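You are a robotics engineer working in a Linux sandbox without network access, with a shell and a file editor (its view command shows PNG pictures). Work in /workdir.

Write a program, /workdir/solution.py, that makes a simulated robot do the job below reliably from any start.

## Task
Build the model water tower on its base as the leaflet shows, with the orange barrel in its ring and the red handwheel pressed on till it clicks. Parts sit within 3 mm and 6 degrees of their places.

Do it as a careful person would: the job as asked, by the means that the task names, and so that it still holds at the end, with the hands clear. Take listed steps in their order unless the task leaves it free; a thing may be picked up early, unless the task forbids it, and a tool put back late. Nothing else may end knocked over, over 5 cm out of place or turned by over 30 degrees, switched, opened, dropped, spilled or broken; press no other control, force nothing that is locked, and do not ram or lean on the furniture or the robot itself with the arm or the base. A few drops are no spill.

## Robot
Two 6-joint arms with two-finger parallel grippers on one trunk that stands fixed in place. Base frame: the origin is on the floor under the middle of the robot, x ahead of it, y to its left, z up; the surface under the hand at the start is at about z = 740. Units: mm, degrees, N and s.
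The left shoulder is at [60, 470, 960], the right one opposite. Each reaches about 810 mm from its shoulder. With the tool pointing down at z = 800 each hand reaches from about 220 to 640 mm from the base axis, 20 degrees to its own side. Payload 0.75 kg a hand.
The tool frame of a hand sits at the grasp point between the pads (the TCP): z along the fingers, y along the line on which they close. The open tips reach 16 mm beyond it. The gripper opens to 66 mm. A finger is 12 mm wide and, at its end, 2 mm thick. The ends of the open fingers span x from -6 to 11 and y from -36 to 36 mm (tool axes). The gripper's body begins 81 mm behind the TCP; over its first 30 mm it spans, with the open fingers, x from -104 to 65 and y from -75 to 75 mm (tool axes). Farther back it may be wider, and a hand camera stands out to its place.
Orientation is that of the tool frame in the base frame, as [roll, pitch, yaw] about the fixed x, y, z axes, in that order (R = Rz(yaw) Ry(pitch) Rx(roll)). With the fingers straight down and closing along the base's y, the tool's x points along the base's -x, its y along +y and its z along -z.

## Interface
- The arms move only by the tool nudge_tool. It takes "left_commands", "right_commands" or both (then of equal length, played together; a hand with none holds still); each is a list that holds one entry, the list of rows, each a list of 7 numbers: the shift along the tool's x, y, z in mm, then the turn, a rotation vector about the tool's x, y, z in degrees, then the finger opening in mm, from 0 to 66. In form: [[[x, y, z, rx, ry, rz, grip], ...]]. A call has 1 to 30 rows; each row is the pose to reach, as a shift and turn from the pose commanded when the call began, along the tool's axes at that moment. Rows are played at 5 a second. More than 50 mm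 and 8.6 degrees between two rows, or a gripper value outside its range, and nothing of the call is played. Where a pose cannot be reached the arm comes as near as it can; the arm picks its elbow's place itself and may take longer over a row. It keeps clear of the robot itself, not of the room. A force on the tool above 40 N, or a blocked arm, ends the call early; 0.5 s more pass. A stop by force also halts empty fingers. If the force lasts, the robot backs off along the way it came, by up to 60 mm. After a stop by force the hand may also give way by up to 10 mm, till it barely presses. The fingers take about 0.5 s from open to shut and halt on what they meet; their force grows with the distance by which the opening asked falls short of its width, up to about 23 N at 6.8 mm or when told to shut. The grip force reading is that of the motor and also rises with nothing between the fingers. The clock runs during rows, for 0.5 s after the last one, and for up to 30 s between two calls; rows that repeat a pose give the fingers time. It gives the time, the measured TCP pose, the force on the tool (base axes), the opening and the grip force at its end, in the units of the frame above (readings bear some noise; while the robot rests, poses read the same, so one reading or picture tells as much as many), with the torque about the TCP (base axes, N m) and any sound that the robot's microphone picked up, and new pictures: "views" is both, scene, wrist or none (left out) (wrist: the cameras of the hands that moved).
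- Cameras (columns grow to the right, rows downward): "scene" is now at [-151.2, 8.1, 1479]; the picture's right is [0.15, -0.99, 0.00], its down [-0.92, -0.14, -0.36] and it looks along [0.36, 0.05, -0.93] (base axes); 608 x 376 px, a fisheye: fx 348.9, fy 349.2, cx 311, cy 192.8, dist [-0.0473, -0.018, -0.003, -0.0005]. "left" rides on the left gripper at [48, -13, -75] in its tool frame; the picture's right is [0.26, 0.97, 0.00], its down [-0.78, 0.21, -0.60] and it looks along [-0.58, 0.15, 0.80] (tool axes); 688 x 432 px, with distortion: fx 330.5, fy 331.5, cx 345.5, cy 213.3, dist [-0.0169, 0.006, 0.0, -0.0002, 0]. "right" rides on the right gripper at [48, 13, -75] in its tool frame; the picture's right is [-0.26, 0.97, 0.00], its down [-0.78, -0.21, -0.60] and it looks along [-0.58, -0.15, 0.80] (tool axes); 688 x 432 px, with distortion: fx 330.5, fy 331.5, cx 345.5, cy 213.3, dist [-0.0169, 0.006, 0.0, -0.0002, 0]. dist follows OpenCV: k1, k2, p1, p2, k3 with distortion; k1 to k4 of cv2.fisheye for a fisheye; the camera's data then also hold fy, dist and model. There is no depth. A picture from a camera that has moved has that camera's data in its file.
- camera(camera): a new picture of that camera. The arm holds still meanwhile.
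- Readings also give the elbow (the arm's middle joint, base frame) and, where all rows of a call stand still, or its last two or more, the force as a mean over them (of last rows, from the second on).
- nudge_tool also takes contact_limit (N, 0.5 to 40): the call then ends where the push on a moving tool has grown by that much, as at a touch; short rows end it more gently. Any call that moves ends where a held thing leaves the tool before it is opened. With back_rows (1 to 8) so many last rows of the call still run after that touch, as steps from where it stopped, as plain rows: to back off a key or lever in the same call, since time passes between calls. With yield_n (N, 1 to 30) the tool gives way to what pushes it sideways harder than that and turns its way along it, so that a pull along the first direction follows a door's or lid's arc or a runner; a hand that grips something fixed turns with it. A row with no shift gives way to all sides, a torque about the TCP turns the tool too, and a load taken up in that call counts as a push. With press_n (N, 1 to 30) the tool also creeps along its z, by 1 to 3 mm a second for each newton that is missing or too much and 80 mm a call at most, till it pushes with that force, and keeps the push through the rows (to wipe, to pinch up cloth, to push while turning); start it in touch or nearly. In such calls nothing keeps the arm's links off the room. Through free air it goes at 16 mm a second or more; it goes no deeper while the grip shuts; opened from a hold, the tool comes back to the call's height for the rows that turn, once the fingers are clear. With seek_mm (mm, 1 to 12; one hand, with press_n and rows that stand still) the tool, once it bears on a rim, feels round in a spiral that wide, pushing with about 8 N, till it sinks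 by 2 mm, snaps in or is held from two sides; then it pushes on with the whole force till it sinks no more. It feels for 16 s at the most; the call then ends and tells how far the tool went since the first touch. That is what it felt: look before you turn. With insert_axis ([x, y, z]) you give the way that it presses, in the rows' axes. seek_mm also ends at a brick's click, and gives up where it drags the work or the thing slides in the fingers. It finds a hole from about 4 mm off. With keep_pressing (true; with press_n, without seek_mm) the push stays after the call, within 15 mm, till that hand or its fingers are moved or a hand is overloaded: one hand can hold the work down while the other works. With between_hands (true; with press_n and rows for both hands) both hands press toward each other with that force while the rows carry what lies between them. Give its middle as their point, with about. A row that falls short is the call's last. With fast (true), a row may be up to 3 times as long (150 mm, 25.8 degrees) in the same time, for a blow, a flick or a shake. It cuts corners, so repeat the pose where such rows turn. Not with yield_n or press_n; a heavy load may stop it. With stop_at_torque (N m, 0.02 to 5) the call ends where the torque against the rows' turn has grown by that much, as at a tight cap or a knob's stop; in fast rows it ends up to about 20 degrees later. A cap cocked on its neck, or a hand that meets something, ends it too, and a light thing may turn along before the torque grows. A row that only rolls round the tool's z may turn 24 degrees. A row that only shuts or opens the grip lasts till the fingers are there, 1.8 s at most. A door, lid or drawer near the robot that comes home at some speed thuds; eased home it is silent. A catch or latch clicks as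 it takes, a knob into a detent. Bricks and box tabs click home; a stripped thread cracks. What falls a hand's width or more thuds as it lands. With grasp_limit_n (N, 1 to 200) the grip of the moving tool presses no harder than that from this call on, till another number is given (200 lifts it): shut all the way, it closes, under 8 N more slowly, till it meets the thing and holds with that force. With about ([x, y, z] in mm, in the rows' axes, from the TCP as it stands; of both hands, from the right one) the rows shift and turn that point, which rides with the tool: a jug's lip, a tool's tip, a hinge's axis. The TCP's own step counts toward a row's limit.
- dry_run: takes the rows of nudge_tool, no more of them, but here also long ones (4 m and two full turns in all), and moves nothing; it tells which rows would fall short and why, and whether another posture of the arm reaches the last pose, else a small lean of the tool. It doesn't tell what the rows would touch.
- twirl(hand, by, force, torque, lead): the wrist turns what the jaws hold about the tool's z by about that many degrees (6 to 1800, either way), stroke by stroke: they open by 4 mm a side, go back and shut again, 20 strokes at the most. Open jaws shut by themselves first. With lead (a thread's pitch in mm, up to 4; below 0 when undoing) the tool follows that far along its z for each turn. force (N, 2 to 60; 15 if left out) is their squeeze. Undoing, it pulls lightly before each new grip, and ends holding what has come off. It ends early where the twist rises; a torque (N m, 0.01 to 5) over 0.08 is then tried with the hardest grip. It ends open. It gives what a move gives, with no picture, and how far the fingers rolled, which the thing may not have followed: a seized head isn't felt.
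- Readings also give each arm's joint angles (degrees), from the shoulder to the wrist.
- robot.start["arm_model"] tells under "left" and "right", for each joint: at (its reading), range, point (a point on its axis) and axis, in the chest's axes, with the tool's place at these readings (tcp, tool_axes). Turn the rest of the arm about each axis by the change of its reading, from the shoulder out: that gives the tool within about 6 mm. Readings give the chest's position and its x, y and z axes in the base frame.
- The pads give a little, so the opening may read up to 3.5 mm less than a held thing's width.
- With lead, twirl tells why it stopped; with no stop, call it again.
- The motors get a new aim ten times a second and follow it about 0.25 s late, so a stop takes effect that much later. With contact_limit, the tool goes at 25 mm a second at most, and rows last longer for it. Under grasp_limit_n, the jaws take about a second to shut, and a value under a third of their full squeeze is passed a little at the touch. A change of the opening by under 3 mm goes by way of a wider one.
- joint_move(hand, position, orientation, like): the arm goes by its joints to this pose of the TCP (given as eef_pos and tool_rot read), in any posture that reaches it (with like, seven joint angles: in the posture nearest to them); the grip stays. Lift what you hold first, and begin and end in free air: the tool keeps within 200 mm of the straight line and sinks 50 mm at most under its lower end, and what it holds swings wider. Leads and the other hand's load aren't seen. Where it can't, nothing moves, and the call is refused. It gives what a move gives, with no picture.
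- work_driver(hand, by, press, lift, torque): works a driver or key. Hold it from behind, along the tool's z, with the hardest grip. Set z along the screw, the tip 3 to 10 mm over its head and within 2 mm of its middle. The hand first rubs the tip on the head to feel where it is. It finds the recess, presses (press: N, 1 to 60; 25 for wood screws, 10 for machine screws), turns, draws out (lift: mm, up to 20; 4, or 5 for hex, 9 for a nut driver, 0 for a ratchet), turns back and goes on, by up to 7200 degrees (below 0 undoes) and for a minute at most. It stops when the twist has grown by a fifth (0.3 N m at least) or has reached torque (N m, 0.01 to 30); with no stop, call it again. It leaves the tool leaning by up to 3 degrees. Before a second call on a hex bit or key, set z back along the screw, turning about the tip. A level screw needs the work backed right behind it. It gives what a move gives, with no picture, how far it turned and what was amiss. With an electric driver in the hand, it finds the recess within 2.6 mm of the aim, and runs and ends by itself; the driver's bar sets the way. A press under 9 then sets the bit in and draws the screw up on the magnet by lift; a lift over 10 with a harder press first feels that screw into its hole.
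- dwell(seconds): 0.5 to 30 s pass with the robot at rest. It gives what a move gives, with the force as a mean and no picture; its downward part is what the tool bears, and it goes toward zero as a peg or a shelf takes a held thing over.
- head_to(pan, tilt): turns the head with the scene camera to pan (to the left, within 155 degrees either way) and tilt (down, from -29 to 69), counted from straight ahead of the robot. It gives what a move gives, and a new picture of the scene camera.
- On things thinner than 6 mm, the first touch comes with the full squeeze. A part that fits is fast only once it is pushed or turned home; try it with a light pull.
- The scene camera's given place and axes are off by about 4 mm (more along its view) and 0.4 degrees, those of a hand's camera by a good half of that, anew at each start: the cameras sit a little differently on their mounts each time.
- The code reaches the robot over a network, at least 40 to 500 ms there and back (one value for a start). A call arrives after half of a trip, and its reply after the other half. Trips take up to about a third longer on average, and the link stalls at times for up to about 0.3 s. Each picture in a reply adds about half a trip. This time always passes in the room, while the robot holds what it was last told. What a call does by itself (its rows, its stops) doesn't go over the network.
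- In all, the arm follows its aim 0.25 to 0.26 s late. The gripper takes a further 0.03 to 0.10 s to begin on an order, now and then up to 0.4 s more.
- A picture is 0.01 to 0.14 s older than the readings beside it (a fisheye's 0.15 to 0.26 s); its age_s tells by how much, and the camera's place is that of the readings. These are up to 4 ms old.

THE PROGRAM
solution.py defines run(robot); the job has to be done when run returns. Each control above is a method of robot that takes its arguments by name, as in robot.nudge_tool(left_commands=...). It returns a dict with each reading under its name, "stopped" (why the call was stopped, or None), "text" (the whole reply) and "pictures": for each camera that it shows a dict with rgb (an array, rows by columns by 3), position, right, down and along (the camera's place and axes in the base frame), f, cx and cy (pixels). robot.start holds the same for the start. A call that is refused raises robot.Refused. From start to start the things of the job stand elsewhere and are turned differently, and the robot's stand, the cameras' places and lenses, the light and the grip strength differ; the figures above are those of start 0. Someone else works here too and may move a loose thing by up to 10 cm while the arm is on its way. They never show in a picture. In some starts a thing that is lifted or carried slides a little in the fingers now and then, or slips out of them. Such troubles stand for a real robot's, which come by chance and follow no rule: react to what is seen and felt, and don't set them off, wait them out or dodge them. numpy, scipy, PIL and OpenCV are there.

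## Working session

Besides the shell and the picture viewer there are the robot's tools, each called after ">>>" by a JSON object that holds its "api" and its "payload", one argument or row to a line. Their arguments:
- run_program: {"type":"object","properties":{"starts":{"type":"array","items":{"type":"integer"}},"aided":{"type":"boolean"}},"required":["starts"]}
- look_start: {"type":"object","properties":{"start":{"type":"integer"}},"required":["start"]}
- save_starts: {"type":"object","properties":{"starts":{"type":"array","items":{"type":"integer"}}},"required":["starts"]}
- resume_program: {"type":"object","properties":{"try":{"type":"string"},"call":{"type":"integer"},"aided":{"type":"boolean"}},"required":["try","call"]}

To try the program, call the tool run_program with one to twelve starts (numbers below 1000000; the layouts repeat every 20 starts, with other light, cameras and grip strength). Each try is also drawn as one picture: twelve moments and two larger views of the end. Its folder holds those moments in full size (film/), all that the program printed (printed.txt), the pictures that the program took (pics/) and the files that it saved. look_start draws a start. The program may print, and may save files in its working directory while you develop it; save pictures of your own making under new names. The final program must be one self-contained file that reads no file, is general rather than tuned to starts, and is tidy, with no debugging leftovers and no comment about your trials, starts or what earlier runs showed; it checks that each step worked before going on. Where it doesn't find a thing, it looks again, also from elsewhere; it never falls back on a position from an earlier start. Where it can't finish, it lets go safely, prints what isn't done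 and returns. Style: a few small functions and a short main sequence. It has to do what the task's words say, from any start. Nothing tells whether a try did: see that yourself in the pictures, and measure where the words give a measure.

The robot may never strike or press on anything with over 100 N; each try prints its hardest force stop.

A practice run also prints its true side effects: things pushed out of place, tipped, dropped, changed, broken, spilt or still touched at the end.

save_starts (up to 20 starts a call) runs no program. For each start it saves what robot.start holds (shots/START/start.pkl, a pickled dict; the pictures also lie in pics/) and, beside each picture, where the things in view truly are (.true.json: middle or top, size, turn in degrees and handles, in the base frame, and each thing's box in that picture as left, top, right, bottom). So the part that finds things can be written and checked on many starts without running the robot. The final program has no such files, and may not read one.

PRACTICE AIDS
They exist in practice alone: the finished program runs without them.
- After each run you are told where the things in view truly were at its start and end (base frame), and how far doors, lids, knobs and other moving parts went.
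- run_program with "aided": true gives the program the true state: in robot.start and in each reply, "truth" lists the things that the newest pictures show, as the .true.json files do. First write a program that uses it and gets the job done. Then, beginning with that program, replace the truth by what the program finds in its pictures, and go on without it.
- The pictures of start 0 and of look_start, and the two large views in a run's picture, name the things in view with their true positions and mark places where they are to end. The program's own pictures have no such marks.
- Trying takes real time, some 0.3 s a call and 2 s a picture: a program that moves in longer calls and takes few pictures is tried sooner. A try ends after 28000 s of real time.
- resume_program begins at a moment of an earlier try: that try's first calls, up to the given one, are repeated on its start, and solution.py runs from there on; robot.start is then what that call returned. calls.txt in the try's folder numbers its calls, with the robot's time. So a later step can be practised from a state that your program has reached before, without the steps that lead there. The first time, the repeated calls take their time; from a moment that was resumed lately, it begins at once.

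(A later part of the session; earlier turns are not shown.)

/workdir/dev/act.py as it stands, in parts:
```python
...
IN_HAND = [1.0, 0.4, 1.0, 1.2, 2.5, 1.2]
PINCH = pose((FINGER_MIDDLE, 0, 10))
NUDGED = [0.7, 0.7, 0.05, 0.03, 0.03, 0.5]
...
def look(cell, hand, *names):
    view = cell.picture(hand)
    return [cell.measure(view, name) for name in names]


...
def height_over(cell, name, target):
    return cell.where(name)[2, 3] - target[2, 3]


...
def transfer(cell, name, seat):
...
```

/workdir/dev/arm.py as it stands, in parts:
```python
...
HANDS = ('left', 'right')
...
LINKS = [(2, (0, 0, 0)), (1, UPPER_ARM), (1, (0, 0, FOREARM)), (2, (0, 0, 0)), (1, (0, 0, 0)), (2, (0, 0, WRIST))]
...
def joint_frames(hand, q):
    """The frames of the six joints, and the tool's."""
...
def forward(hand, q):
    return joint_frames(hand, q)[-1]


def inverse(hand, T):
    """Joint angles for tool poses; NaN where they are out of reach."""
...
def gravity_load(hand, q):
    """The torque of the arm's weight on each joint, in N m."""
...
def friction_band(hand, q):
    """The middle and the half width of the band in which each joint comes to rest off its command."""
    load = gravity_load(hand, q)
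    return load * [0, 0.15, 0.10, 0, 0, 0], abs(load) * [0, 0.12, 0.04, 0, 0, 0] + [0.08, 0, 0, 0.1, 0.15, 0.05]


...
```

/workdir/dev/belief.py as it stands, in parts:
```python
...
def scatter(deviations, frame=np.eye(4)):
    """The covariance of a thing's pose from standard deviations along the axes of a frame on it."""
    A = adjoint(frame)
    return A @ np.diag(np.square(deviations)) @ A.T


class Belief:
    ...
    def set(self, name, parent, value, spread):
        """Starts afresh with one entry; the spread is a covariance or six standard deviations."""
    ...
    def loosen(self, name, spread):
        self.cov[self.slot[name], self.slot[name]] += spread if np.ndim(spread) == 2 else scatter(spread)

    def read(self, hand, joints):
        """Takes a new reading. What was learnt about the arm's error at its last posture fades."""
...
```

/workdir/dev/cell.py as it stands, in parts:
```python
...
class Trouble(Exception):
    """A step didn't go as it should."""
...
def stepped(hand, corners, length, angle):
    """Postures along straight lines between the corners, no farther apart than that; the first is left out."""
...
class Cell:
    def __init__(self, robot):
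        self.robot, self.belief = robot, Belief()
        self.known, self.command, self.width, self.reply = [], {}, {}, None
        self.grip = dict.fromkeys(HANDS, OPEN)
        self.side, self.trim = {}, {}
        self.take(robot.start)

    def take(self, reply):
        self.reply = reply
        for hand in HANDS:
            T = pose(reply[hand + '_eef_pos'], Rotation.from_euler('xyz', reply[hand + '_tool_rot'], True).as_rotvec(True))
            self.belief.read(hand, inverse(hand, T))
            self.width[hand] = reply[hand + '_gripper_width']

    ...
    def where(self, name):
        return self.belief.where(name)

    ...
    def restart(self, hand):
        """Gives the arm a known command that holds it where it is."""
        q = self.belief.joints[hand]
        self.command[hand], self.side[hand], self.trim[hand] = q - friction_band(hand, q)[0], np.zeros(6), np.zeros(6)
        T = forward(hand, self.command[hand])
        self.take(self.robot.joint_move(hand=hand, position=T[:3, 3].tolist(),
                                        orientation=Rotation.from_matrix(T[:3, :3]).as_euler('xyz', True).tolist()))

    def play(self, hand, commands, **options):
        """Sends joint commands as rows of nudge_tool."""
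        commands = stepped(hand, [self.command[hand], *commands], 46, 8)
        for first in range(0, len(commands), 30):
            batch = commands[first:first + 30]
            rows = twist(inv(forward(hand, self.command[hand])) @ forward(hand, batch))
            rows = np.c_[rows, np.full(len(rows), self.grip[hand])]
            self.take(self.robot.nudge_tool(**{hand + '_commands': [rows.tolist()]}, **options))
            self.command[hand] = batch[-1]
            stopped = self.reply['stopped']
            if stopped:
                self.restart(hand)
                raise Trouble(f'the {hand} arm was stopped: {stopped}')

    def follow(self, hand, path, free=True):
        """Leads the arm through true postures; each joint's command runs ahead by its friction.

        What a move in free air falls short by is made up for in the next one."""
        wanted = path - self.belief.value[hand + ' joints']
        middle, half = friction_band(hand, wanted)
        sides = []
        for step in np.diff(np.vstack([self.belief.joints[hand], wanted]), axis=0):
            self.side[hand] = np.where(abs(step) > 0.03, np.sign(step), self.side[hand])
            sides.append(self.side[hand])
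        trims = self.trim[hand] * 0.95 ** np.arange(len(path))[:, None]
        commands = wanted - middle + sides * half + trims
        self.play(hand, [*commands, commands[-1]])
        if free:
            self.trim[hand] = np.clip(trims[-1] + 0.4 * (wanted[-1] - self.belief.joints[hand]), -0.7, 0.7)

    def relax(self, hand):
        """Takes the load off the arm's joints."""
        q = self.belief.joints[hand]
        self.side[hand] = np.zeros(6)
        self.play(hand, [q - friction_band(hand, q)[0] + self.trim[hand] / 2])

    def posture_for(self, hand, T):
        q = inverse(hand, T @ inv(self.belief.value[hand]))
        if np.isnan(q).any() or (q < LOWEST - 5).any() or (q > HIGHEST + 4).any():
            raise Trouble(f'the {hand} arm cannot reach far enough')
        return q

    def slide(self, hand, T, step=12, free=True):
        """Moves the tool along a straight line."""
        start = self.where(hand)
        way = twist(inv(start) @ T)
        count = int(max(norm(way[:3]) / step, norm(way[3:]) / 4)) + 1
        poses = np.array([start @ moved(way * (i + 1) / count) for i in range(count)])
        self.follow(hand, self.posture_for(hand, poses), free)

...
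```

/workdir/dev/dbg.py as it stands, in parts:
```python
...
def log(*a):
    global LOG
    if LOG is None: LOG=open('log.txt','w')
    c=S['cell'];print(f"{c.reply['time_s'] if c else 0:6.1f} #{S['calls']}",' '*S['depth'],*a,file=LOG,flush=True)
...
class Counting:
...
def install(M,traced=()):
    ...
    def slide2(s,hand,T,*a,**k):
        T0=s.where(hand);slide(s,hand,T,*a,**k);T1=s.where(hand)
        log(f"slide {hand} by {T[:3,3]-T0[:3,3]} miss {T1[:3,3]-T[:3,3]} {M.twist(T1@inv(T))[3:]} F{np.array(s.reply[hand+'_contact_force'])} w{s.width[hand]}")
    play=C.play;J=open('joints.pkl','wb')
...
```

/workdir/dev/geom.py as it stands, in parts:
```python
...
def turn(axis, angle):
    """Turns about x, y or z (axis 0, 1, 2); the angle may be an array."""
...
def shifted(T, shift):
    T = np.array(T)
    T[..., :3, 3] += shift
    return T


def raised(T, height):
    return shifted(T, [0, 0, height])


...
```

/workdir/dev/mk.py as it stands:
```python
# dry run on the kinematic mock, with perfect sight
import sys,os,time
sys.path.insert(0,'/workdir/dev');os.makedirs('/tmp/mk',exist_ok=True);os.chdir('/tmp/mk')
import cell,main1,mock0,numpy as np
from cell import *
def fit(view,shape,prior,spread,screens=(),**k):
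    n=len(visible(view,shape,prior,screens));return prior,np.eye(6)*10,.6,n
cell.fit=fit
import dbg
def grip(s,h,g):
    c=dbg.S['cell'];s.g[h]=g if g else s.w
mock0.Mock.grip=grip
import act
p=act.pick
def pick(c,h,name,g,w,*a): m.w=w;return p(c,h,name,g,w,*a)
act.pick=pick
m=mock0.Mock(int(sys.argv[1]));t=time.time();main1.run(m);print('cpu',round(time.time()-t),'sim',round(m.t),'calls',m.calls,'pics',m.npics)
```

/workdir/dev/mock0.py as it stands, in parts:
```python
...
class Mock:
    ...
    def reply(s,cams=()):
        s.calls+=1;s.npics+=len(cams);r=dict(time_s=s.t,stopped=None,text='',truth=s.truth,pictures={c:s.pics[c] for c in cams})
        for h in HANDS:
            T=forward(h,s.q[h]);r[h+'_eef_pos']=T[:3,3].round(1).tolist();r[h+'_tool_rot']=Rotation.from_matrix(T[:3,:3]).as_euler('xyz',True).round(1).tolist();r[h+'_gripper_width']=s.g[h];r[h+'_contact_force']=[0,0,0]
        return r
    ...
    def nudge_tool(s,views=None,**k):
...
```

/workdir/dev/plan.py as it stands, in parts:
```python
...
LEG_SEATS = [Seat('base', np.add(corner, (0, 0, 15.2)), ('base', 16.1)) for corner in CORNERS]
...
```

```bash
cd /workdir; grep -A45 'transfer platform' runs/014_start9/log.txt | grep -v -e set_grip | cut -c1-150 | head -30; grep -e 'transfer' -e 'sink' -e '->' -e False -e None -e '!!' -e LOST -e SOUND runs/014_start16/log.txt | cut -c1-110 | awk '{$1="";printf "%s |",$0} /transfer/{print ""}' | cut -c1-600
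```

```text
 383.2 #241  transfer platform
 383.2 #241   inspect right platform
 385.3 #242    travel right
 389.5 #244    see 244_right platform True m0.50 n450 d[7.2 1.7 3.7 0.1 0.4 0.2] sd[6.  6.  4.1 6.  6.  4. ] 
 389.5 #244   pick right platform 49.5
 389.5 #244    travel right
 394.4 #246    see 246_right platform True m0.59 n450 d[ 0.1  0.  -0.3 -0.4 -0.5 -0. ] sd[0.5 0.5 0.5 0.3 0.3 0.2] 
 396.8 #247    slide right by [ -6.7   9.4 -28.5] miss [ 2.  -1.1  1.8] [-0.2 -0.3 -0.1] F[1.7 0.1 0.1] w66.0
 396.8 #248    see 248_right platform True m0.60 n450 d[ 0.2 -0.1  0.1 -0.1 -0.1  0. ] sd[0.3 0.3 0.3 0.1 0.2 0.1] 
 398.8 #249    slide right by [ -5.7   5.9 -18.7] miss [ 1.8 -0.1  1.1] [-0.1 -0.4 -0. ] F[1.9 0.2 1.4] w66.0
 400.0 #250    slide right by [-1.8  0.1 -1.1] miss [0.6 0.5 0.2] [ 0.  -0.2 -0.1] F[ 2.7 -0.7  1.4] w66.0
 403.7 #252    slide right by [ 0.  0. 30.] miss [-1.7  0.3 -1.4] [0.2 0.3 0.2] F[-1.9  0.4 -3.7] w47.7
 403.7 #253   see 253_right platform True m0.59 n450 d[ 0.1 -0.1  0.2 -0.1  0.1  0.3] sd[0.6 1.1 1.  2.4 1.3 1.2] 
 403.7 #253   place right platform
 403.7 #253    watch right platform [base 10.6]
 403.7 #253     travel left
 406.4 #255    see 255_left base True m0.48 n450 d[ 0.1 -0.3 -0.3 -0.   0.   0.3] sd[0.9 0.9 0.5 0.1 0.1 0.5] 
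 406.4 #255    travel right
 410.3 #256     restart right
 411.4 #257     !! Trouble the right arm was stopped: stopped in row 12 (right hand): the held thing left the tool; the commanded pose is now the meas
 #20 transfer leg 1 |
 #43 sink left leg 1 11.1 | #48 -> 13.1 | #63 sink left leg 1 11.1 | #68 -> 12.9 | #84 sink left leg 1 11.1 | #87 -> 6.6 | #87 sink left leg 1 0 | #88 -> -0.2 | #88 -> -0.2 | #93 transfer leg 2 |
 #125 sink left leg 2 11.1 | #130 -> -0.4 | #130 sink left leg 2 0 | #130 -> -0.4 | #130 -> -0.4 | #135 transfer leg 3 |
 #167 sink left leg 3 11.1 | #171 -> 1.9 | #171 sink left leg 3 0 | #173 -> -0.2 | #173 -> -0.2 | #178 transfer leg 4 |
 #210 sink left leg 4 11.1 | #214 -> 2.9 | #214 sink left leg 4 0 | #216 -> 0.6 | #216 -> 0.6 | #221 transfer frame |
 #241 see 241_right base False m0.20 n162 d[ 0.2 0.9 0.2 0.2 0. -0.3] sd[0.5 0.4 0.3 0.1 0.1 0. | #246 see 246_right base False m0.14 n196 d[ 0.6 0. -0.2 0. -0.1 0. ] sd[0.4 0.4 0.3 0.1 0.1 0. | #253 sink right frame 56.5 | #256 -> 56.8 | #256 sink right frame 0 | #265 -> 0.5 | #265 -> 0.5 | #270 transfer platform |
 #289 see 289_right base False m0.04 n81 d[ 0.2 0.7 0.1 0.1 -0. 0.1] sd[0.6 0.4 0.3 0.1 0.1 0.2 | #292 see 292_right base False m0.15 n128 d[ 0. -0.7 -0.2 -0.1 0. -0.1] sd[0.5 0.4 0.3 0.1 0.1 0. | #300 sink right platform 5.6 | #301 -> 5.6 | #301 sink right platform 0 | #302 -> 0.4 | #302 -> 0.4 | #307 transfer ladder |
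 #340 sink left ladder 103.9 | #342 -> 99.0 | #342 sink left ladder 16 | #351 -> 16.1 | #351 -> 16.1 | #354 see 354_left base False m0.13 n345 d[ 0.5 -0.4 0. -0. -0. -0.1] sd[0.4 0.2 0.3 0.1 0.1 0.1 | #361 see 361_left base False m0.15 n345 d[ 0.2 -1.1 -0.4 -0.1 0. -0.3] sd[0.4 0.2 0.3 0.1 0.1 0.1 | #363 sink left ladder 5 | #364 -> 5.0 | #364 sink left ladder 0 | #365 -> -0.2 | #365 -> -0.2 | #370 transfer pipe |
 #385 see 385_right base False m0.25 n450 d[ 1.1 -0.4 -0.3 -0. -0.1 0.2] sd[0.9 0.9 0.4 0.1 0.1 0.5 | #388 see 388_left platform None m0.00 n0 d[-0. -0. -0. 0. -0. 0.] sd[0.6 0.4 0.3 0.1 0.1 0.2] | #391 see 391_left platform None m0.00 n0 d[-0. -0. 0. 0. 0. 0.] sd[0.5 0.4 0.3 0.1 0.1 0.2] | #399 sink left pipe 113.9 | #402 -> 108.4 | #402 sink left pipe 20.1 | #410 -> 19.4 | #410 -> 19.4 | #413 see 413_left base None m0.00 n0 d[ 0. 0. -0. 0. -0. 0.] sd[0.4 0.3 0.3 0.1 0.1 0.2] | #416 see 416_left base None m0.00 n0 d[ 0. 0. 0. -0. 0. 0.] sd[0.4 0.3 0.2 0.1 0.1 0.1] | #424 sink left pipe 9.1 | 
 #450 see 450_left pipe None m0.63 n22 d[ 0. -0.3 -0.4 2.2 1.8 0.4] sd[0.3 0.4 0.5 0.6 0.5 1. ] | #451 see 451_right pipe False m0.15 n48 d[ 0.7 0.1 -0.8 1.6 1.4 0.2] sd[0.5 0.5 0.5 0.6 0.5 1. | #453 see 453_left pipe None m0.00 n0 d[0. 0. 0. 0. 0. 0.] sd[0.4 0.4 0.5 0.6 0.5 1. ] | #454 see 454_right pipe False m0.18 n49 d[ 0.6 0.4 -0. 1.3 1.2 0.4] sd[0.5 0.5 0.5 0.6 0.5 1. | #462 sink right green 23.6 | #465 -> 19.1 | #465 sink right green 16 | #466 -> 16.5 | #466 -> 16.5 | #478 sink right green 5 | #479 -> 3.7 | #479 sink right green 0 | #482 -> 0.4 | #482 -> 0.4 | #487 transfer cream |
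 #502 see 502_left base False m0.20 n311 d[-0.6 -0.1 -0.2 -0. 0.1 -0.2] sd[1. 1. 0.4 0.1 0.1 0.5] | #510 see 510_right green False m0.29 n306 d[ 0.4 0. -0.1 0.1 -0.2 0.3] sd[0.3 0.2 0.2 0.2 0.2 0 | #518 sink right cream 2 | #519 -> 0.6 | #519 sink right cream 0 | #519 -> 0.6 | #519 -> 0.6 | #523 see 523_left base False m0.20 n288 d[ 0.3 1. -0.1 0. 0.1 2.6] sd[0.9 0.9 0.4 0.1 0.1 0.7] | #524 transfer roof |
 #539 see 539_left base None m0.00 n0 d[-0. 0. -0. 0. 0. -0.] sd[1. 1. 0.4 0.1 0.1 0.9] | #543 see 543_right cream False m0.05 n111 d[ 0. 0. 0. -0. -0. 0.1] sd[0.3 0.3 0.3 0.2 0.2 1 | #548 see 548_right cream False m0.05 n109 d[-0.4 -0.4 -0.4 0. -0. 0.1] sd[0.3 0.3 0.3 0.2 0.2 0 | #556 sink right roof 2 | #559 -> 2.6 | #559 sink right roof 0 | #560 -> 0.5 | #560 -> 0.5 | #564 see 564_left base None m0.00 n0 d[ 0. 0. 0. -0. 0. 0.] sd[1. 0.9 0.4 0.1 0.1 0.9] | #565 transfer wheel |
 #569 !! Trouble no clear way for the right arm |
```

View /workdir/runs/014_start16/film.png

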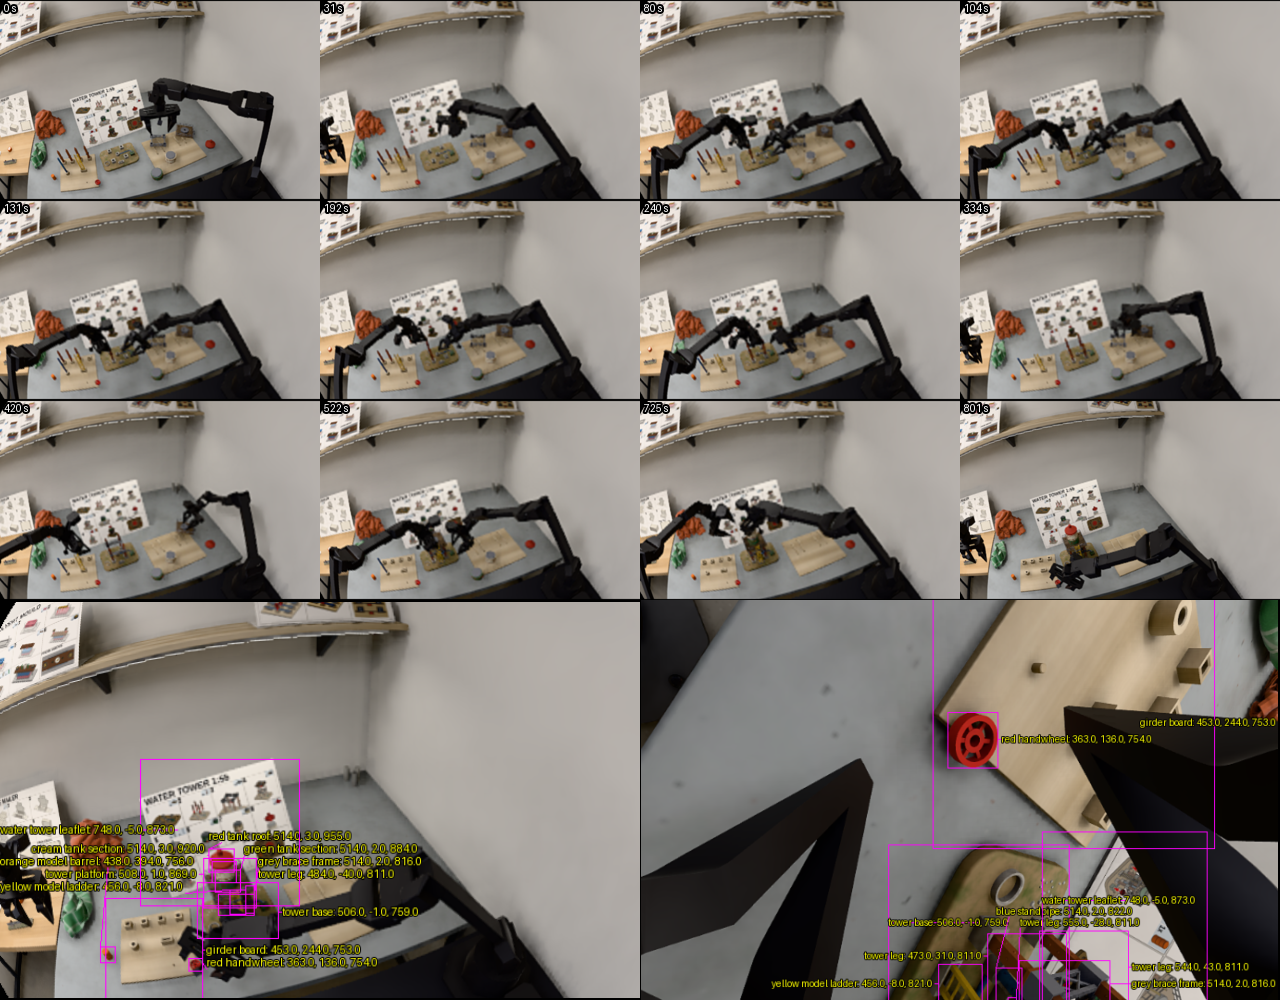

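```bash
cd /workdir/dev
cat > ja.py <<'EOF'
import sys,pickle,glob
sys.path.insert(0,'/workdir/dev')
from belief import *
np.set_printoptions(precision=2,suppress=True,linewidth=220)
def load(pat):
    out=[]
    for f in sorted(glob.glob(f'/workdir/runs/{pat}/joints.pkl')):
        F=open(f,'rb')
        while 1:
            try: e=pickle.load(F)
            except EOFError: break
            e['run']=f.split('/')[-2];out.append(e)
    return out
def jac(h,q):
    fr=joint_frames(h,q);p=fr[-1][:3,3]
    return np.array([np.r_[np.cross(F[:3,a],p-F[:3,3])/1000,F[:3,a]] for F,(a,_) in zip(fr,LINKS)]).T
if __name__=='__main__':
    D=load(sys.argv[1])
    for e in D:
        e['tau']=jac(e['hand'],e['q']).T@e['W'];e['lead']=e['cs'][-1]-e['q'];e['G']=gravity_load(e['hand'],e['q'])
    for run in sorted({e['run'] for e in D}):
      for h in HANDS:
        E=[e for e in D if e['run']==run and e['hand']==h]
        tau,lead,G=(np.array([e[k] for e in E]) for k in('tau','lead','G'))
        free=np.array([not {'sink','release','relax'}&set(e['stack']) for e in E])
        print(run,h,len(E))
        for j in range(6):
            A=np.c_[np.radians(lead[:,j]),G[:,j],np.ones(len(E))];x=np.linalg.lstsq(A,-tau[:,j],rcond=None)[0]
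            print('  j',j,'K,g,c',x,'res',(A@x+tau[:,j]).std().round(3),'tau free pct',np.percentile(tau[free,j],[2,25,50,75,98]),'lead',np.percentile(lead[free,j],[2,25,50,75,98]))
EOF
python3 ja.py '014*'
```

```text
014_start16 left 253
  j 0 K,g,c [25.68  0.   -0.02] res 0.476 tau free pct [-1.04 -0.3   0.04  0.33  1.08] lead [-0.27 -0.09  0.04  0.13  0.33]
  j 1 K,g,c [41.37  0.14 -0.12] res 1.352 tau free pct [-1.29 -0.46  0.03  0.51  1.68] lead [-3.38 -2.85 -0.76 -0.46 -0.14]
  j 2 K,g,c [90.3  -0.03  0.61] res 1.089 tau free pct [-2.06 -0.95 -0.12  0.83  1.98] lead [-0.95 -0.47 -0.13  0.13  0.56]
  j 3 K,g,c [14.61  0.2   0.04] res 0.166 tau free pct [-0.25 -0.08  0.    0.08  0.27] lead [-0.7  -0.34 -0.16  0.    0.33]
  j 4 K,g,c [1.15 0.19 0.08] res 0.872 tau free pct [-1.74 -0.83 -0.06  0.63  1.65] lead [-0.65 -0.35 -0.1   0.11  0.54]
  j 5 K,g,c [ 1.2 -0.  -0. ] res 0.031 tau free pct [-0.05 -0.01  0.    0.03  0.06] lead [-0.44 -0.09  0.07  0.24  0.57]
014_start16 right 160
  j 0 K,g,c [44.8   0.    0.03] res 0.439 tau free pct [-1.12 -0.32 -0.03  0.37  0.78] lead [-0.29 -0.14 -0.    0.1   0.24]
  j 1 K,g,c [20.04 -0.07  1.33] res 1.119 tau free pct [-2.33 -0.62  0.07  0.85  2.03] lead [-3.52 -2.73 -0.8  -0.37 -0.1 ]
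  j 2 K,g,c [72.35 -0.22  1.48] res 1.268 tau free pct [-2.32 -1.48 -0.43  0.97  2.78] lead [-1.21 -0.65 -0.16  0.17  1.05]
  j 3 K,g,c [6.6  0.12 0.  ] res 0.137 tau free pct [-0.25 -0.08  0.01  0.1   0.27] lead [-0.36 -0.14  0.02  0.2   0.46]
  j 4 K,g,c [-8.94 -0.    0.15] res 1.083 tau free pct [-2.08 -0.99 -0.06  0.62  1.98] lead [-1.1  -0.4  -0.07  0.15  0.61]
  j 5 K,g,c [ 0.22  0.   -0.  ] res 0.025 tau free pct [-0.05 -0.02 -0.    0.01  0.05] lead [-0.56 -0.23 -0.03  0.13  0.51]
014_start9 left 137
  j 0 K,g,c [12.77 -0.   -0.03] res 0.493 tau free pct [-0.91 -0.26  0.06  0.35  1.04] lead [-0.28 -0.16 -0.04  0.09  0.22]
  j 1 K,g,c [42.68  0.11  0.24] res 1.669 tau free pct [-1.57 -0.7   0.05  0.72  1.95] lead [-3.35 -2.9  -0.47 -0.28 -0.05]
  j 2 K,g,c [154.39   0.83  -2.52] res 1.1 tau free pct [-2.51 -1.11 -0.44  1.11  2.49] lead [-1.21 -0.85 -0.42 -0.04  0.29]
  j 3 K,g,c [2.24 0.12 0.02] res 0.169 tau free pct [-0.36 -0.09 -0.01  0.07  0.33] lead [-0.52 -0.32 -0.14  0.03  0.65]
  j 4 K,g,c [ 6.56 -0.19  0.15] res 0.954 tau free pct [-1.77 -0.76 -0.06  0.78  1.85] lead [-0.6  -0.31 -0.05  0.2   0.4 ]
  j 5 K,g,c [1.15 0.   0.  ] res 0.028 tau free pct [-0.05 -0.01  0.    0.02  0.04] lead [-0.74 -0.19 -0.08  0.09  0.33]
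014_start9 right 43
  j 0 K,g,c [-0.27  0.   -0.08] res 0.415 tau free pct [-0.65 -0.18  0.    0.33  1.02] lead [-0.16 -0.04  0.06  0.1   6.8 ]
  j 1 K,g,c [ 7.93  0.08 -0.69] res 0.905 tau free pct [-1.68 -0.23  0.27  0.78  1.91] lead [-3.13 -2.64 -0.43 -0.31  1.63]
  j 2 K,g,c [31.41  0.8  -3.2 ] res 1.285 tau free pct [-2.22 -1.18  0.34  1.51  2.26] lead [-3.5  -0.8  -0.59  0.11  0.38]
  j 3 K,g,c [ 0.43 -0.31  0.04] res 0.148 tau free pct [-0.4  -0.16 -0.06  0.08  0.28] lead [-3.73 -0.08  0.12  0.34  0.5 ]
  j 4 K,g,c [ 0.29  1.38 -0.09] res 1.024 tau free pct [-1.7  -0.62  0.06  1.13  1.89] lead [-2.38 -0.25 -0.02  0.2   0.43]
  j 5 K,g,c [-0.01 -0.   -0.  ] res 0.026 tau free pct [-0.04 -0.01 -0.    0.02  0.07] lead [-0.51 -0.25 -0.05  0.11 22.56]
```

```bash
cd /workdir/dev; cat > ja2.py <<'EOF'
from ja import *
D=[e for e in load(sys.argv[1]) if not {'sink','release','relax'}&set(e['stack']) and 'follow' in e['stack'] and abs(e['cs'][-1]-e['q']).max()<5]
for e in D:
    e['lead']=e['cs'][-1]-e['q'];e['G']=gravity_load(e['hand'],e['q']);e['dq']=e['q']-e['q0'];e['dc']=e['cs'][-1]-e['c0']
    e['kind']='travel' if 'travel' in e['stack'] else 'settle' if 'settle' in e['stack'] else 'slide'
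for run in sorted({e['run'] for e in D}):
  for h in HANDS:
    E=[e for e in D if e['run']==run and e['hand']==h]
    lead,G,side,dq=(np.array([e[k] for e in E]) for k in('lead','G','side','dq'));res=np.zeros_like(lead)
    print(run,h,len(E))
    for j in range(6):
        ok=(np.sign(dq[:,j])==side[:,j])&(abs(dq[:,j])>.3)
        A=np.c_[G[:,j],side[:,j]*abs(G[:,j]),side[:,j],np.ones(len(E))];x=np.linalg.solve(A[ok].T@A[ok]+np.eye(4)*.3,A[ok].T@lead[ok,j]);res[:,j]=lead[:,j]-A@x
        print('  j',j,ok.sum(),'G,s|G|,s,1',np.array2string(x,precision=3),'res',res[ok,j].std().round(2),'small',res[~ok,j].std().round(2),'G',np.percentile(G[:,j],[5,50,95]))
    for kind in('travel','slide','settle'):
        C=np.array([jac(h,e['q'])@np.radians(r)*[1000,1000,1000,57,57,57] for e,r in zip(E,res) if e['kind']==kind])
        if len(C): print('  ',kind,len(C),C.std(0))
EOF
python3 ja2.py '014*'
```

```text
014_start16 left 157
  j 0 49 G,s|G|,s,1 [0.    0.    0.148 0.04 ] res 0.12 small 0.08 G [0. 0. 0.]
  j 1 108 G,s|G|,s,1 [-0.163  0.057  0.531  0.083] res 0.17 small 0.25 G [ 7.43 10.99 12.28]
  j 2 96 G,s|G|,s,1 [-0.009 -0.197  1.073 -0.174] res 0.32 small 0.33 G [3.74 4.7  5.1 ]
  j 3 84 G,s|G|,s,1 [-0.576  0.047  0.068 -0.061] res 0.2 small 0.14 G [-0.17  0.24  0.53]
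  j 4 98 G,s|G|,s,1 [-0.302 -0.272  0.189 -0.025] res 0.27 small 0.23 G [-0.26  0.26  0.54]
  j 5 85 G,s|G|,s,1 [-0.    -0.     0.056  0.094] res 0.26 small 0.18 G [-0.  0.  0.]
   travel 35 [0.96 0.83 1.2  0.19 0.21 0.15]
   slide 40 [0.64 0.74 1.19 0.15 0.16 0.17]
   settle 82 [0.8  0.79 1.44 0.17 0.16 0.18]
014_start16 right 106
  j 0 37 G,s|G|,s,1 [ 0.     0.     0.139 -0.033] res 0.11 small 0.06 G [0. 0. 0.]
  j 1 64 G,s|G|,s,1 [-0.181  0.069  0.447  0.312] res 0.27 small 0.25 G [ 8.08 11.09 12.01]
  j 2 61 G,s|G|,s,1 [ 0.014 -0.044  0.548 -0.384] res 0.6 small 0.39 G [3.08 4.78 5.03]
  j 3 51 G,s|G|,s,1 [-0.548  0.246  0.013  0.014] res 0.19 small 0.16 G [-0.43 -0.05  0.23]
  j 4 68 G,s|G|,s,1 [-0.529  0.087  0.139 -0.031] res 0.39 small 0.37 G [-0.44  0.23  0.45]
  j 5 55 G,s|G|,s,1 [ 0.     0.     0.101 -0.065] res 0.26 small 0.21 G [-0. -0.  0.]
   travel 28 [0.71 0.86 0.97 0.13 0.14 0.16]
   slide 27 [0.9  0.8  1.54 0.21 0.22 0.16]
   settle 51 [0.79 0.81 2.   0.19 0.22 0.16]
014_start9 left 86
  j 0 28 G,s|G|,s,1 [ 0.     0.     0.165 -0.018] res 0.08 small 0.07 G [0. 0. 0.]
  j 1 43 G,s|G|,s,1 [-0.137  0.065  0.584 -0.129] res 0.18 small 0.17 G [ 8.94 11.35 12.11]
  j 2 46 G,s|G|,s,1 [-0.229  0.013  0.289  0.616] res 0.26 small 0.24 G [3.91 4.74 4.95]
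  j 3 53 G,s|G|,s,1 [-0.524  0.3    0.018  0.013] res 0.23 small 0.25 G [-0.1   0.21  0.54]
  j 4 48 G,s|G|,s,1 [-0.156 -0.041  0.189 -0.062] res 0.24 small 0.15 G [-0.31  0.28  0.46]
  j 5 50 G,s|G|,s,1 [-0.     0.     0.06  -0.068] res 0.26 small 0.26 G [-0. -0.  0.]
   travel 21 [0.83 0.77 1.73 0.17 0.22 0.16]
   slide 23 [0.8  0.61 1.69 0.2  0.23 0.16]
   settle 42 [0.91 0.61 1.59 0.18 0.15 0.15]
014_start9 right 27
  j 0 17 G,s|G|,s,1 [0.    0.    0.116 0.009] res 0.06 small 0.04 G [0. 0. 0.]
  j 1 19 G,s|G|,s,1 [-0.128  0.091  0.342 -0.255] res 0.12 small 0.19 G [ 8.88 10.91 11.63]
  j 2 19 G,s|G|,s,1 [-0.105  0.004  0.443  0.086] res 0.25 small 0.12 G [3.82 4.1  4.76]
  j 3 19 G,s|G|,s,1 [-0.207 -0.189  0.238  0.101] res 0.17 small 0.1 G [-0.5  -0.15  0.17]
  j 4 21 G,s|G|,s,1 [-0.133 -0.086  0.202 -0.006] res 0.21 small 0.2 G [-0.23  0.05  0.24]
  j 5 19 G,s|G|,s,1 [-0.     0.     0.196  0.02 ] res 0.17 small 0.11 G [-0.  0.  0.]
   travel 13 [0.5  0.67 0.84 0.14 0.11 0.12]
   slide 8 [0.61 0.52 0.45 0.13 0.14 0.08]
   settle 6 [0.37 0.53 1.23 0.22 0.13 0.06]
```

```bash
cd /workdir/dev; cat > ja3.py <<'EOF'
from ja import *
D=load(sys.argv[1]);out=[]
def model(e):
    G=gravity_load(e['hand'],e['q'])
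    return -G*[0,.155,.07,.5,.3,0]+e['side']*(abs(G)*[0,.065,0,0,0,0]+[.14,.5,.33,.07,.16,.08])
for run in sorted({e['run'] for e in D}):
  for h in HANDS:
    E=[e for e in D if e['run']==run and e['hand']==h]
    for e in E:
        e['ok']=not {'sink','release','relax'}&set(e['stack']) and 'follow' in e['stack']
        e['r']=jac(h,e['q'])@np.radians(e['cs'][-1]-e['q']-model(e))*[1000,1000,1000,57,57,57]
    m=np.median([e['r'] for e in E if e['ok']],0)
    for a,b in zip(E,E[1:]):
        if a['ok'] and b['ok']:
            rows=len(stepped(h,[b['c0'],*b['cs']],46,8)) if 0 else len(b['cs'])
            d=norm(forward(h,b['cs'][-1])[:3,3]-forward(h,b['c0'])[:3,3])
            out.append((rows,d,(a['side']!=b['side'])[1],(a['side']!=b['side'])[2],*(a['r']-m),*(b['r']-m)))
X=np.array(out)
def rep(t,k):
    A,B=X[k,4:10],X[k,10:];print(t,k.sum(),'corr',np.array([np.corrcoef(A[:,i],B[:,i])[0,1] for i in range(6)]),'sd',B.std(0),'diff',(A-B).std(0))
rep('2 rows',X[:,0]==2);rep('3-4',(X[:,0]>2)&(X[:,0]<5));rep('5+',X[:,0]>4)
for f2 in(0,1):
  for f3 in(0,1): rep(f'2rows flip2={f2} flip3={f3}',(X[:,0]==2)&(X[:,2]==f2)&(X[:,3]==f3))
EOF
python3 ja3.py '014*'; grep -A32 'pass_gate left leg 1' ../runs/014_start16/log.txt | grep -e slide -e sink| cut -c1-130
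```

```text
2 rows 196 corr [0.42 0.4  0.24 0.27 0.25 0.28] sd [0.77 0.79 1.9  0.2  0.2  0.16] diff [0.82 0.86 2.38 0.24 0.24 0.19]
3-4 33 corr [0.24 0.27 0.25 0.3  0.4  0.03] sd [0.75 0.6  1.17 0.14 0.17 0.15] diff [0.94 0.84 1.59 0.19 0.2  0.2 ]
5+ 89 corr [-0.07 -0.15  0.   -0.12  0.06  0.07] sd [ 4.29 15.46  2.27  0.4   0.37  4.14] diff [ 4.42 15.6   2.53  0.45  0.4   4.13]
2rows flip2=0 flip3=0 66 corr [0.64 0.57 0.65 0.69 0.55 0.39] sd [0.69 0.6  1.37 0.16 0.16 0.16] diff [0.64 0.6  1.8  0.18 0.2  0.18]
2rows flip2=0 flip3=1 21 corr [0.54 0.47 0.3  0.38 0.3  0.21] sd [0.77 0.86 1.4  0.21 0.18 0.15] diff [0.76 1.   2.36 0.24 0.23 0.2 ]
2rows flip2=1 flip3=0 66 corr [0.31 0.58 0.21 0.09 0.04 0.2 ] sd [0.71 0.9  2.14 0.19 0.18 0.16] diff [0.85 0.78 2.31 0.24 0.25 0.2 ]
2rows flip2=1 flip3=1 43 corr [ 0.25 -0.09 -0.21 -0.28  0.08  0.15] sd [0.9  0.83 2.26 0.24 0.26 0.17] diff [0.98 1.15 3.03 0.32 0.29 0.2 ]
  82.8 #40     slide left by [  1.   -0.2 -13.4] miss [ 0.2 -0.3 -0.1] [ 0.1  0.  -0.1] F[-0.6  1.4  1.6] w8.7
  84.5 #43     slide left by [-0.2  0.3 -2.5] miss [-0.1 -0.  -0.7] [ 0.1 -0.1 -0.2] F[ 1.6 -1.5  1.4] w8.7
  84.5 #43     sink left leg 1 11.1
  86.0 #44      slide left by [ 0.1  0.  -6.8] miss [ 0.8 -0.8  2.5] [-0.  -0.2 -0. ] F[-1.7  1.7  5. ] w8.7
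  87.0 #45      slide left by [-0.8  0.8 -2.5] miss [ 0.5 -0.5  3.3] [-0.2 -0.3  0.2] F[ 5.4 -6.2 -1.1] w8.7
  88.4 #46      slide left by [-0.5  0.5 -8.3] miss [ 1.5 -2.   7.6] [-1.  -0.4  0.5] F[ 1.7 -1.2 11.8] w9.0
  90.3 #47      slide left by [ -1.5   2.  -12.6] miss [ 2.  -2.6 12.5] [-1.2 -0.6  0.5] F[-5.8  5.1  9.6] w9.0
  92.4 #48      slide left by [ -2.    2.6 -17.5] miss [ 2.4 -4.7 17. ] [-1.6 -0.9  0.7] F[-5.   3.4 12.8] w9.0
  94.1 #49     slide left by [-2.4  4.7  9. ] miss [0.8 0.7 2.2] [-0.2 -0.5  0.2] F[-0.7  0.1 -1.9] w8.7
  96.4 #52     slide left by [-0.8 -0.1 -4.1] miss [ 0.1 -1.5  3.8] [-0.3 -0.4  0.3] F[ 5.4 -5.1 -0.8] w8.7
  97.6 #53     slide left by [-0.1  1.5 -3.8] miss [-0.3 -0.4 -0.6] [-0.1  0.1  0.2] F[-2.8  2.2  0. ] w8.7
  99.4 #56     slide left by [ 0.9 -0.1 -0.8] miss [-0.  -0.8 -1.7] [-0.   0.3 -0. ] F[-3.6  3.7 -0.1] w8.7
 100.4 #57     slide left by [0.  0.8 1.7] miss [1.4 0.  2.1] [-0.  -0.4  0.3] F[ 5.5 -4.8 -1. ] w8.7
 101.5 #58     slide left by [-1.4 -0.  -2.1] miss [-1.7  1.1 -0.7] [ 0.1  0.1 -0.2] F[ 0.7 -0.2  2.1] w8.7
 102.5 #59     slide left by [ 1.7 -1.1  0.7] miss [-1.5  1.1 -2.7] [ 0.2  0.4 -0.1] F[-3.7  3.1  0.5] w8.7
```

```bash
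cd /workdir/dev; python3 - <<'EOF'
s=open('cell.py').read()
a=s.index('    def follow(');b=s.index('    def relax')
s=s[:a]+'''    def follow(self, hand, path, free=True, shake=0):
        """Leads the arm through true postures; each joint's command runs ahead by its friction.

        What a move in free air falls short by is made up for in the next one. With shake the tool also circles."""
        wanted = path - self.belief.value[hand + ' joints']
        middle, half = friction_band(hand, wanted)
        sides = []
        for step in np.diff(np.vstack([self.belief.joints[hand] if free else self.aim[hand], wanted]), axis=0):
            self.side[hand] = np.where(abs(step) > 0.03, np.sign(step), self.side[hand])
            sides.append(self.side[hand])
        trims = self.trim[hand] * 0.93 ** np.arange(len(path))[:, None]
        commands = wanted - middle + sides * half + trims
        circle = shake * turn(2, 72 * np.arange(len(path)))[:, :3, 0]
        self.aim[hand] = wanted[-1]
        self.play(hand, [*inverse(hand, shifted(forward(hand, commands), circle)), commands[-1]] if shake else commands)
        if free:
            self.trim[hand] = np.clip(0.6 * (trims[-1] + wanted[-1] - self.belief.joints[hand]), -0.7, 0.7)
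            self.aim[hand] = self.belief.joints[hand]

'''+s[b:]
s=s.replace("self.side, self.trim = {}, {}","self.aim, self.side, self.trim = {}, {}, {}")
s=s.replace("""        q = self.belief.joints[hand]
        self.command[hand], self""","""        q = self.aim[hand] = self.belief.joints[hand]
        self.command[hand], self""")
s=s.replace("""        q = self.belief.joints[hand]
        self.side[hand] = np.zeros(6)""","""        q = self.aim[hand] = self.belief.joints[hand]
        self.side[hand] = np.zeros(6)""")
s=s.replace('''    def slide(self, hand, T, step=12, free=True):
        """Moves the tool along a straight line."""
        start = self.where(hand)
''','''    def slide(self, hand, T, step=12, free=True, shake=0):
        """Moves the tool along a straight line; unless it is free, from where it was last sent."""
        start = self.where(hand)
        if not free:
            start = forward(hand, self.aim[hand] + self.belief.value[hand + ' joints']) @ self.belief.value[hand]
''').replace("self.posture_for(hand, poses), free)","self.posture_for(hand, poses), free, shake)")
open('cell.py','w').write(s)
s=open('arm.py').read()
s=s.replace("return load * [0, 0.15, 0.10, 0, 0, 0], abs(load) * [0, 0.12, 0.04, 0, 0, 0] + [0.08, 0, 0, 0.1, 0.15, 0.05]","return load * [0, 0.155, 0.07, 0.5, 0.3, 0], abs(load) * [0, 0.06, 0, 0, 0, 0] + [0.12, 0.45, 0.28, 0.07, 0.14, 0.07]")
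open('arm.py','w').write(s)
EOF
cat > exp1.py <<'EOF'
import sys
sys.path.insert(0,'/workdir/dev')
import act,dbg
from act import *
def run(robot):
    dbg.install(act,[]);cell=Cell(dbg.Counting(robot));dbg.load(cell);rng=np.random.default_rng(1)
    for h in HANDS: cell.aim[h]=cell.belief.joints[h]
    def gate(cell,hand,name,seat,symmetry,gate,bottom):
        target=lambda:seat.where(cell)@symmetry
        tool=lambda z,d=(0,0,0):shifted(raised(target(),z),d)@inv(cell.belief.value[name])
        level=gate[1];res={}
        for k in range(32):
            mode=k%4
            cell.slide(hand,tool(level+6),4)
            if k%2==0:
                cell.belief.loosen(name,scatter(np.array(IN_HAND)/2,inv(cell.belief.value[name])@PINCH));cell.belief.loosen('base',NUDGED)
                for e in HANDS: look(cell,e,'base',name)
            d=turn(2,45+k//4*135)[:3,0]*.9
            cell.slide(hand,tool(level+2,d),4);hs=[]
            if mode<3:
                for z in(-7,-11,-15):
                    cell.slide(hand,tool(level+z,d),.9 if z==-7 else .45,False,[0,2,3.5][mode]);hs.append(round(height_over(cell,name,target())-level,1))
                    if hs[-1]<-4.5: break
                hs.append(cell.reply[hand+'_contact_force'][2])
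            else:
                cell.slide(hand,tool(level-2,d),2,False);down=forward(hand,cell.command[hand])[2,:3]*-1
                r=cell.robot.nudge_tool(**{hand+'_commands':[[[0,0,0,0,0,0,0]]*3]},press_n=5,seek_mm=4,insert_axis=down.tolist());cell.take(r);hs=[round(height_over(cell,name,target())-level,1),r[hand+'_contact_force'][2]];dbg.log(r['text'][:400].replace('\n',' '));cell.restart(hand)
            res.setdefault(mode,[]).append([float(x) for x in hs]);dbg.log('RESULT',mode,hs)
            cell.slide(hand,raised(cell.where(hand),level+4-height_over(cell,name,target())),4)
        for m in res: print(m,res[m])
        raise Trouble('end')
    act.pass_gate=gate
    try: act.transfer(cell,'leg 1',LEG_SEATS[0])
    except Trouble as e: print(e)
EOF
cat > ../solution.py <<'EOF'
import sys
sys.path.insert(0,'/workdir/dev')
from exp1 import run
EOF
ls ../runs/014_start16/*.pkl
```

```text
../runs/014_start16/ck_020_survey.pkl
../runs/014_start16/ck_093_leg1.pkl
../runs/014_start16/ck_135_leg2.pkl
../runs/014_start16/ck_178_leg3.pkl
../runs/014_start16/ck_221_leg4.pkl
../runs/014_start16/ck_270_frame.pkl
../runs/014_start16/ck_307_platform.pkl
../runs/014_start16/ck_370_ladder.pkl
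../runs/014_start16/ck_434_pipe.pkl
../runs/014_start16/ck_487_green.pkl
../runs/014_start16/ck_524_cream.pkl
../runs/014_start16/ck_565_roof.pkl
../runs/014_start16/joints.pkl
```

>>> {"api": "resume_program", "payload": {
  "try": "014_start16",
  "call": 20,
  "aided": true
}}

```text
start 16: the program ran to its end; ended at 448 s after 212 calls; force stops 0; side effects: tower leg is still touched; picture: runs/015_start16/film.png
truly, at the start (base frame, mm): tower base middle [506.0, -1.0, 759.0], turned -81.0 degrees; tower leg middle [530.0, 323.0, 805.0], turned -91.0 degrees; tower leg middle [529.0, 270.0, 805.0], turned -91.0 degrees; tower leg middle [529.0, 217.0, 805.0], turned -91.0 degrees; tower leg middle [528.0, 164.0, 805.0], turned -91.0 degrees; grey brace frame middle [541.0, -237.0, 763.0], turned -108.0 degrees; tower platform middle [563.0, -419.0, 761.0], turned -26.0 degrees; blue standpipe middle [455.0, 304.0, 816.0], turned -91.0 degrees; yellow model ladder middle [457.0, 203.0, 815.0], turned -91.0 degrees; green tank section middle [327.0, -159.0, 766.0], turned 119.0 degrees; cream tank section middle [401.0, -257.0, 769.0], turned -67.0 degrees; red tank roof middle [418.0, -510.0, 760.0], turned 60.0 degrees; orange model barrel middle [438.0, 394.0, 756.0], turned 115.0 degrees; red handwheel middle [364.0, 135.0, 754.0], turned 91.0 degrees; tank board middle [460.0, -297.0, 748.0], turned -84.0 degrees; rusty roadside barrier middle [605.0, 813.0, 752.0], turned -86.0 degrees
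truly, at the end (base frame, mm): tower base middle [501.0, 4.0, 759.0], turned -80.0 degrees; tower leg middle [530.0, 323.0, 805.0], turned -91.0 degrees; tower leg middle [529.0, 270.0, 805.0], turned -91.0 degrees; tower leg middle [529.0, 217.0, 805.0], turned -91.0 degrees; tower leg middle [468.0, 36.0, 831.0], turned -80.0 degrees; grey brace frame middle [541.0, -237.0, 763.0], turned -108.0 degrees; tower platform middle [563.0, -419.0, 761.0], turned -26.0 degrees; blue standpipe middle [455.0, 303.0, 816.0], turned -91.0 degrees; yellow model ladder middle [457.0, 203.0, 815.0], turned -91.0 degrees; green tank section middle [327.0, -159.0, 766.0], turned 119.0 degrees; cream tank section middle [401.0, -257.0, 769.0], turned -67.0 degrees; red tank roof middle [418.0, -510.0, 760.0], turned 60.0 degrees; orange model barrel middle [438.0, 394.0, 756.0], turned 115.0 degrees; red handwheel middle [364.0, 135.0, 754.0], turned 91.0 degrees; girder board middle [454.0, 243.0, 753.0], turned -91.0 degrees; tank board middle [460.0, -297.0, 748.0], turned -84.0 degrees
0 [[-5.0, 2.0], [-5.7, 2.8], [-2.0, -2.2, -2.6, 13.4], [-1.3, -2.3, -3.2, 12.0], [-5.8, 1.7], [-2.3, -2.6, -2.8, 9.6], [-4.1, -8.9, 2.3], [-1.7, -2.2, -2.8, 10.7]]
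1 [[-8.2, 0.2], [-5.2, 2.6], [-1.2, -1.5, -2.1, 11.0], [-0.9, -1.1, -1.5, 11.8], [-2.1, -2.7, -14.1, 2.2], [-3.0, -9.5, 1.1], [-2.1, -2.6, -5.0, 1.5], [-3.1, -8.9, 0.1]]
2 [[-2.5, -15.3, -0.5], [-15.1, -1.5], [-7.9, 1.6], [-0.7, -0.4, -0.9, 10.2], [-6.9, 2.4], [-11.0, 1.1], [-4.9, 2.6], [-10.0, 1.5]]
3 [[-16.5, 1.5], [-1.9, 6.9], [-17.8, 10.3], [-2.3, 7.5], [-16.3, 4.1], [-16.4, 2.3], [-17.5, 3.5], [-16.3, 2.8]]
end
```

```bash
cd /workdir; for p in 'frame 56.5' 'ladder 103.9' 'pipe 113.9' 'pipe 9.1' 'green 23.6' 'green 5' 'roof 2'; do grep -A5 "sink .* $p" runs/014_start16/log.txt | cut -c12-120 | sed '/->/q'; done; python3 dev/ov.py 014_start16 3 560 240f 288f 385f 450f 502f 542f
```

```text
     sink right frame 56.5
      slide right by [-0.1  0.1 -7.3] miss [-0.4  0.7  2.7] [ 0.2 -0.1  0.1] F[2.6 3.  2. ] w2.9
      slide right by [ 0.4 -0.7 -2.7] miss [-0.   1.5  1.4] [ 0.3 -0.2  0.2] F[2.4 2.5 2. ] w2.9
      slide right by [ 0.  -1.5 -1.4] miss [-0.1  0.8  0.1] [ 0.3 -0.1  0.2] F[-0.5 -0.4  0.3] w2.9
      -> 56.8
     sink left ladder 103.9
      slide left by [ 0.2  0.1 -5.7] miss [-0.3 -0.6  4.2] [-0.3 -0.2 -0. ] F[ 7.6 -7.1  1.2] w2.6
      slide left by [ 0.3  0.6 -9.2] miss [ 0.  -0.6  0.1] [-0.1  0.  -0.1] F[-2.4  1.1 -0.3] w2.6
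      -> 99.0
     sink left pipe 113.9
      slide left by [-0.6  0.2 -4.7] miss [ 1.1 -0.4  2.3] [-0.3 -0.3  0.2] F[ 6.4 -6.6  1.7] w8.7
      slide left by [-1.1  0.4 -2.3] miss [-0.5 -0.7  2.2] [-0.2 -0.1 -0.3] F[ 6.  -7.1  1.1] w8.7
      slide left by [ 0.5  0.7 -7.2] miss [ 0.9 -1.5 -0.5] [ 0.1  0.1 -0.2] F[ 1.  -1.2  1.7] w8.7
      -> 108.4
     sink left pipe 9.1
      slide left by [ -0.2   0.9 -10.9] miss [1.8 0.5 3. ] [-0.4 -0.4  0.1] F[ 0.3 -1.8  4.9] w8.7
      slide left by [-1.8 -0.5 -3. ] miss [1.5 0.6 1.9] [-0.3 -0.2  0.2] F[-3.8  5.2  2.6] w8.7
      slide left by [-1.5 -0.6 -6.9] miss [1.3 1.1 0.9] [-0.2 -0.2  0.3] F[ 1.2 -1.6  2. ] w8.7
      -> 5.0
     sink right green 23.6
      slide right by [-0.1  0.1 -8.2] miss [1.3 0.6 1.2] [ 0.2 -0.3 -0.1] F[1.5 1.6 0.9] w54.8
      slide right by [-1.3 -0.6 -1.2] miss [0.  0.8 2.7] [ 0.3 -0.3 -0. ] F[7.6 8.  0. ] w54.8
      slide right by [-0.  -0.8 -7.7] miss [0.1 0.9 0.5] [ 0.1 -0.1 -0.1] F[-1.1 -1.6  0.7] w54.8
      -> 19.1
     sink right green 5
      slide right by [ 0.   0.1 -8.1] miss [ 0.1  0.7 -1.3] [-0.2  0.2  0. ] F[0.5 1.4 1. ] w54.8
      -> 3.7
     sink right roof 2
      slide right by [ 0.5  0.1 -7.7] miss [0.4 0.2 2. ] [ 0.   0.  -0.1] F[0.8 0.9 1.9] w12.5
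      slide right by [-0.4 -0.2 -2. ] miss [0.3 0.  1. ] [-0.   0.1 -0.2] F[ 0.1 -0.2  1.3] w12.5
      slide right by [-0.3 -0.  -1. ] miss [0.2 0.1 0.6] [ 0.   0.  -0.1] F[ 3.1  3.  -0.7] w12.5
      -> 2.6
```

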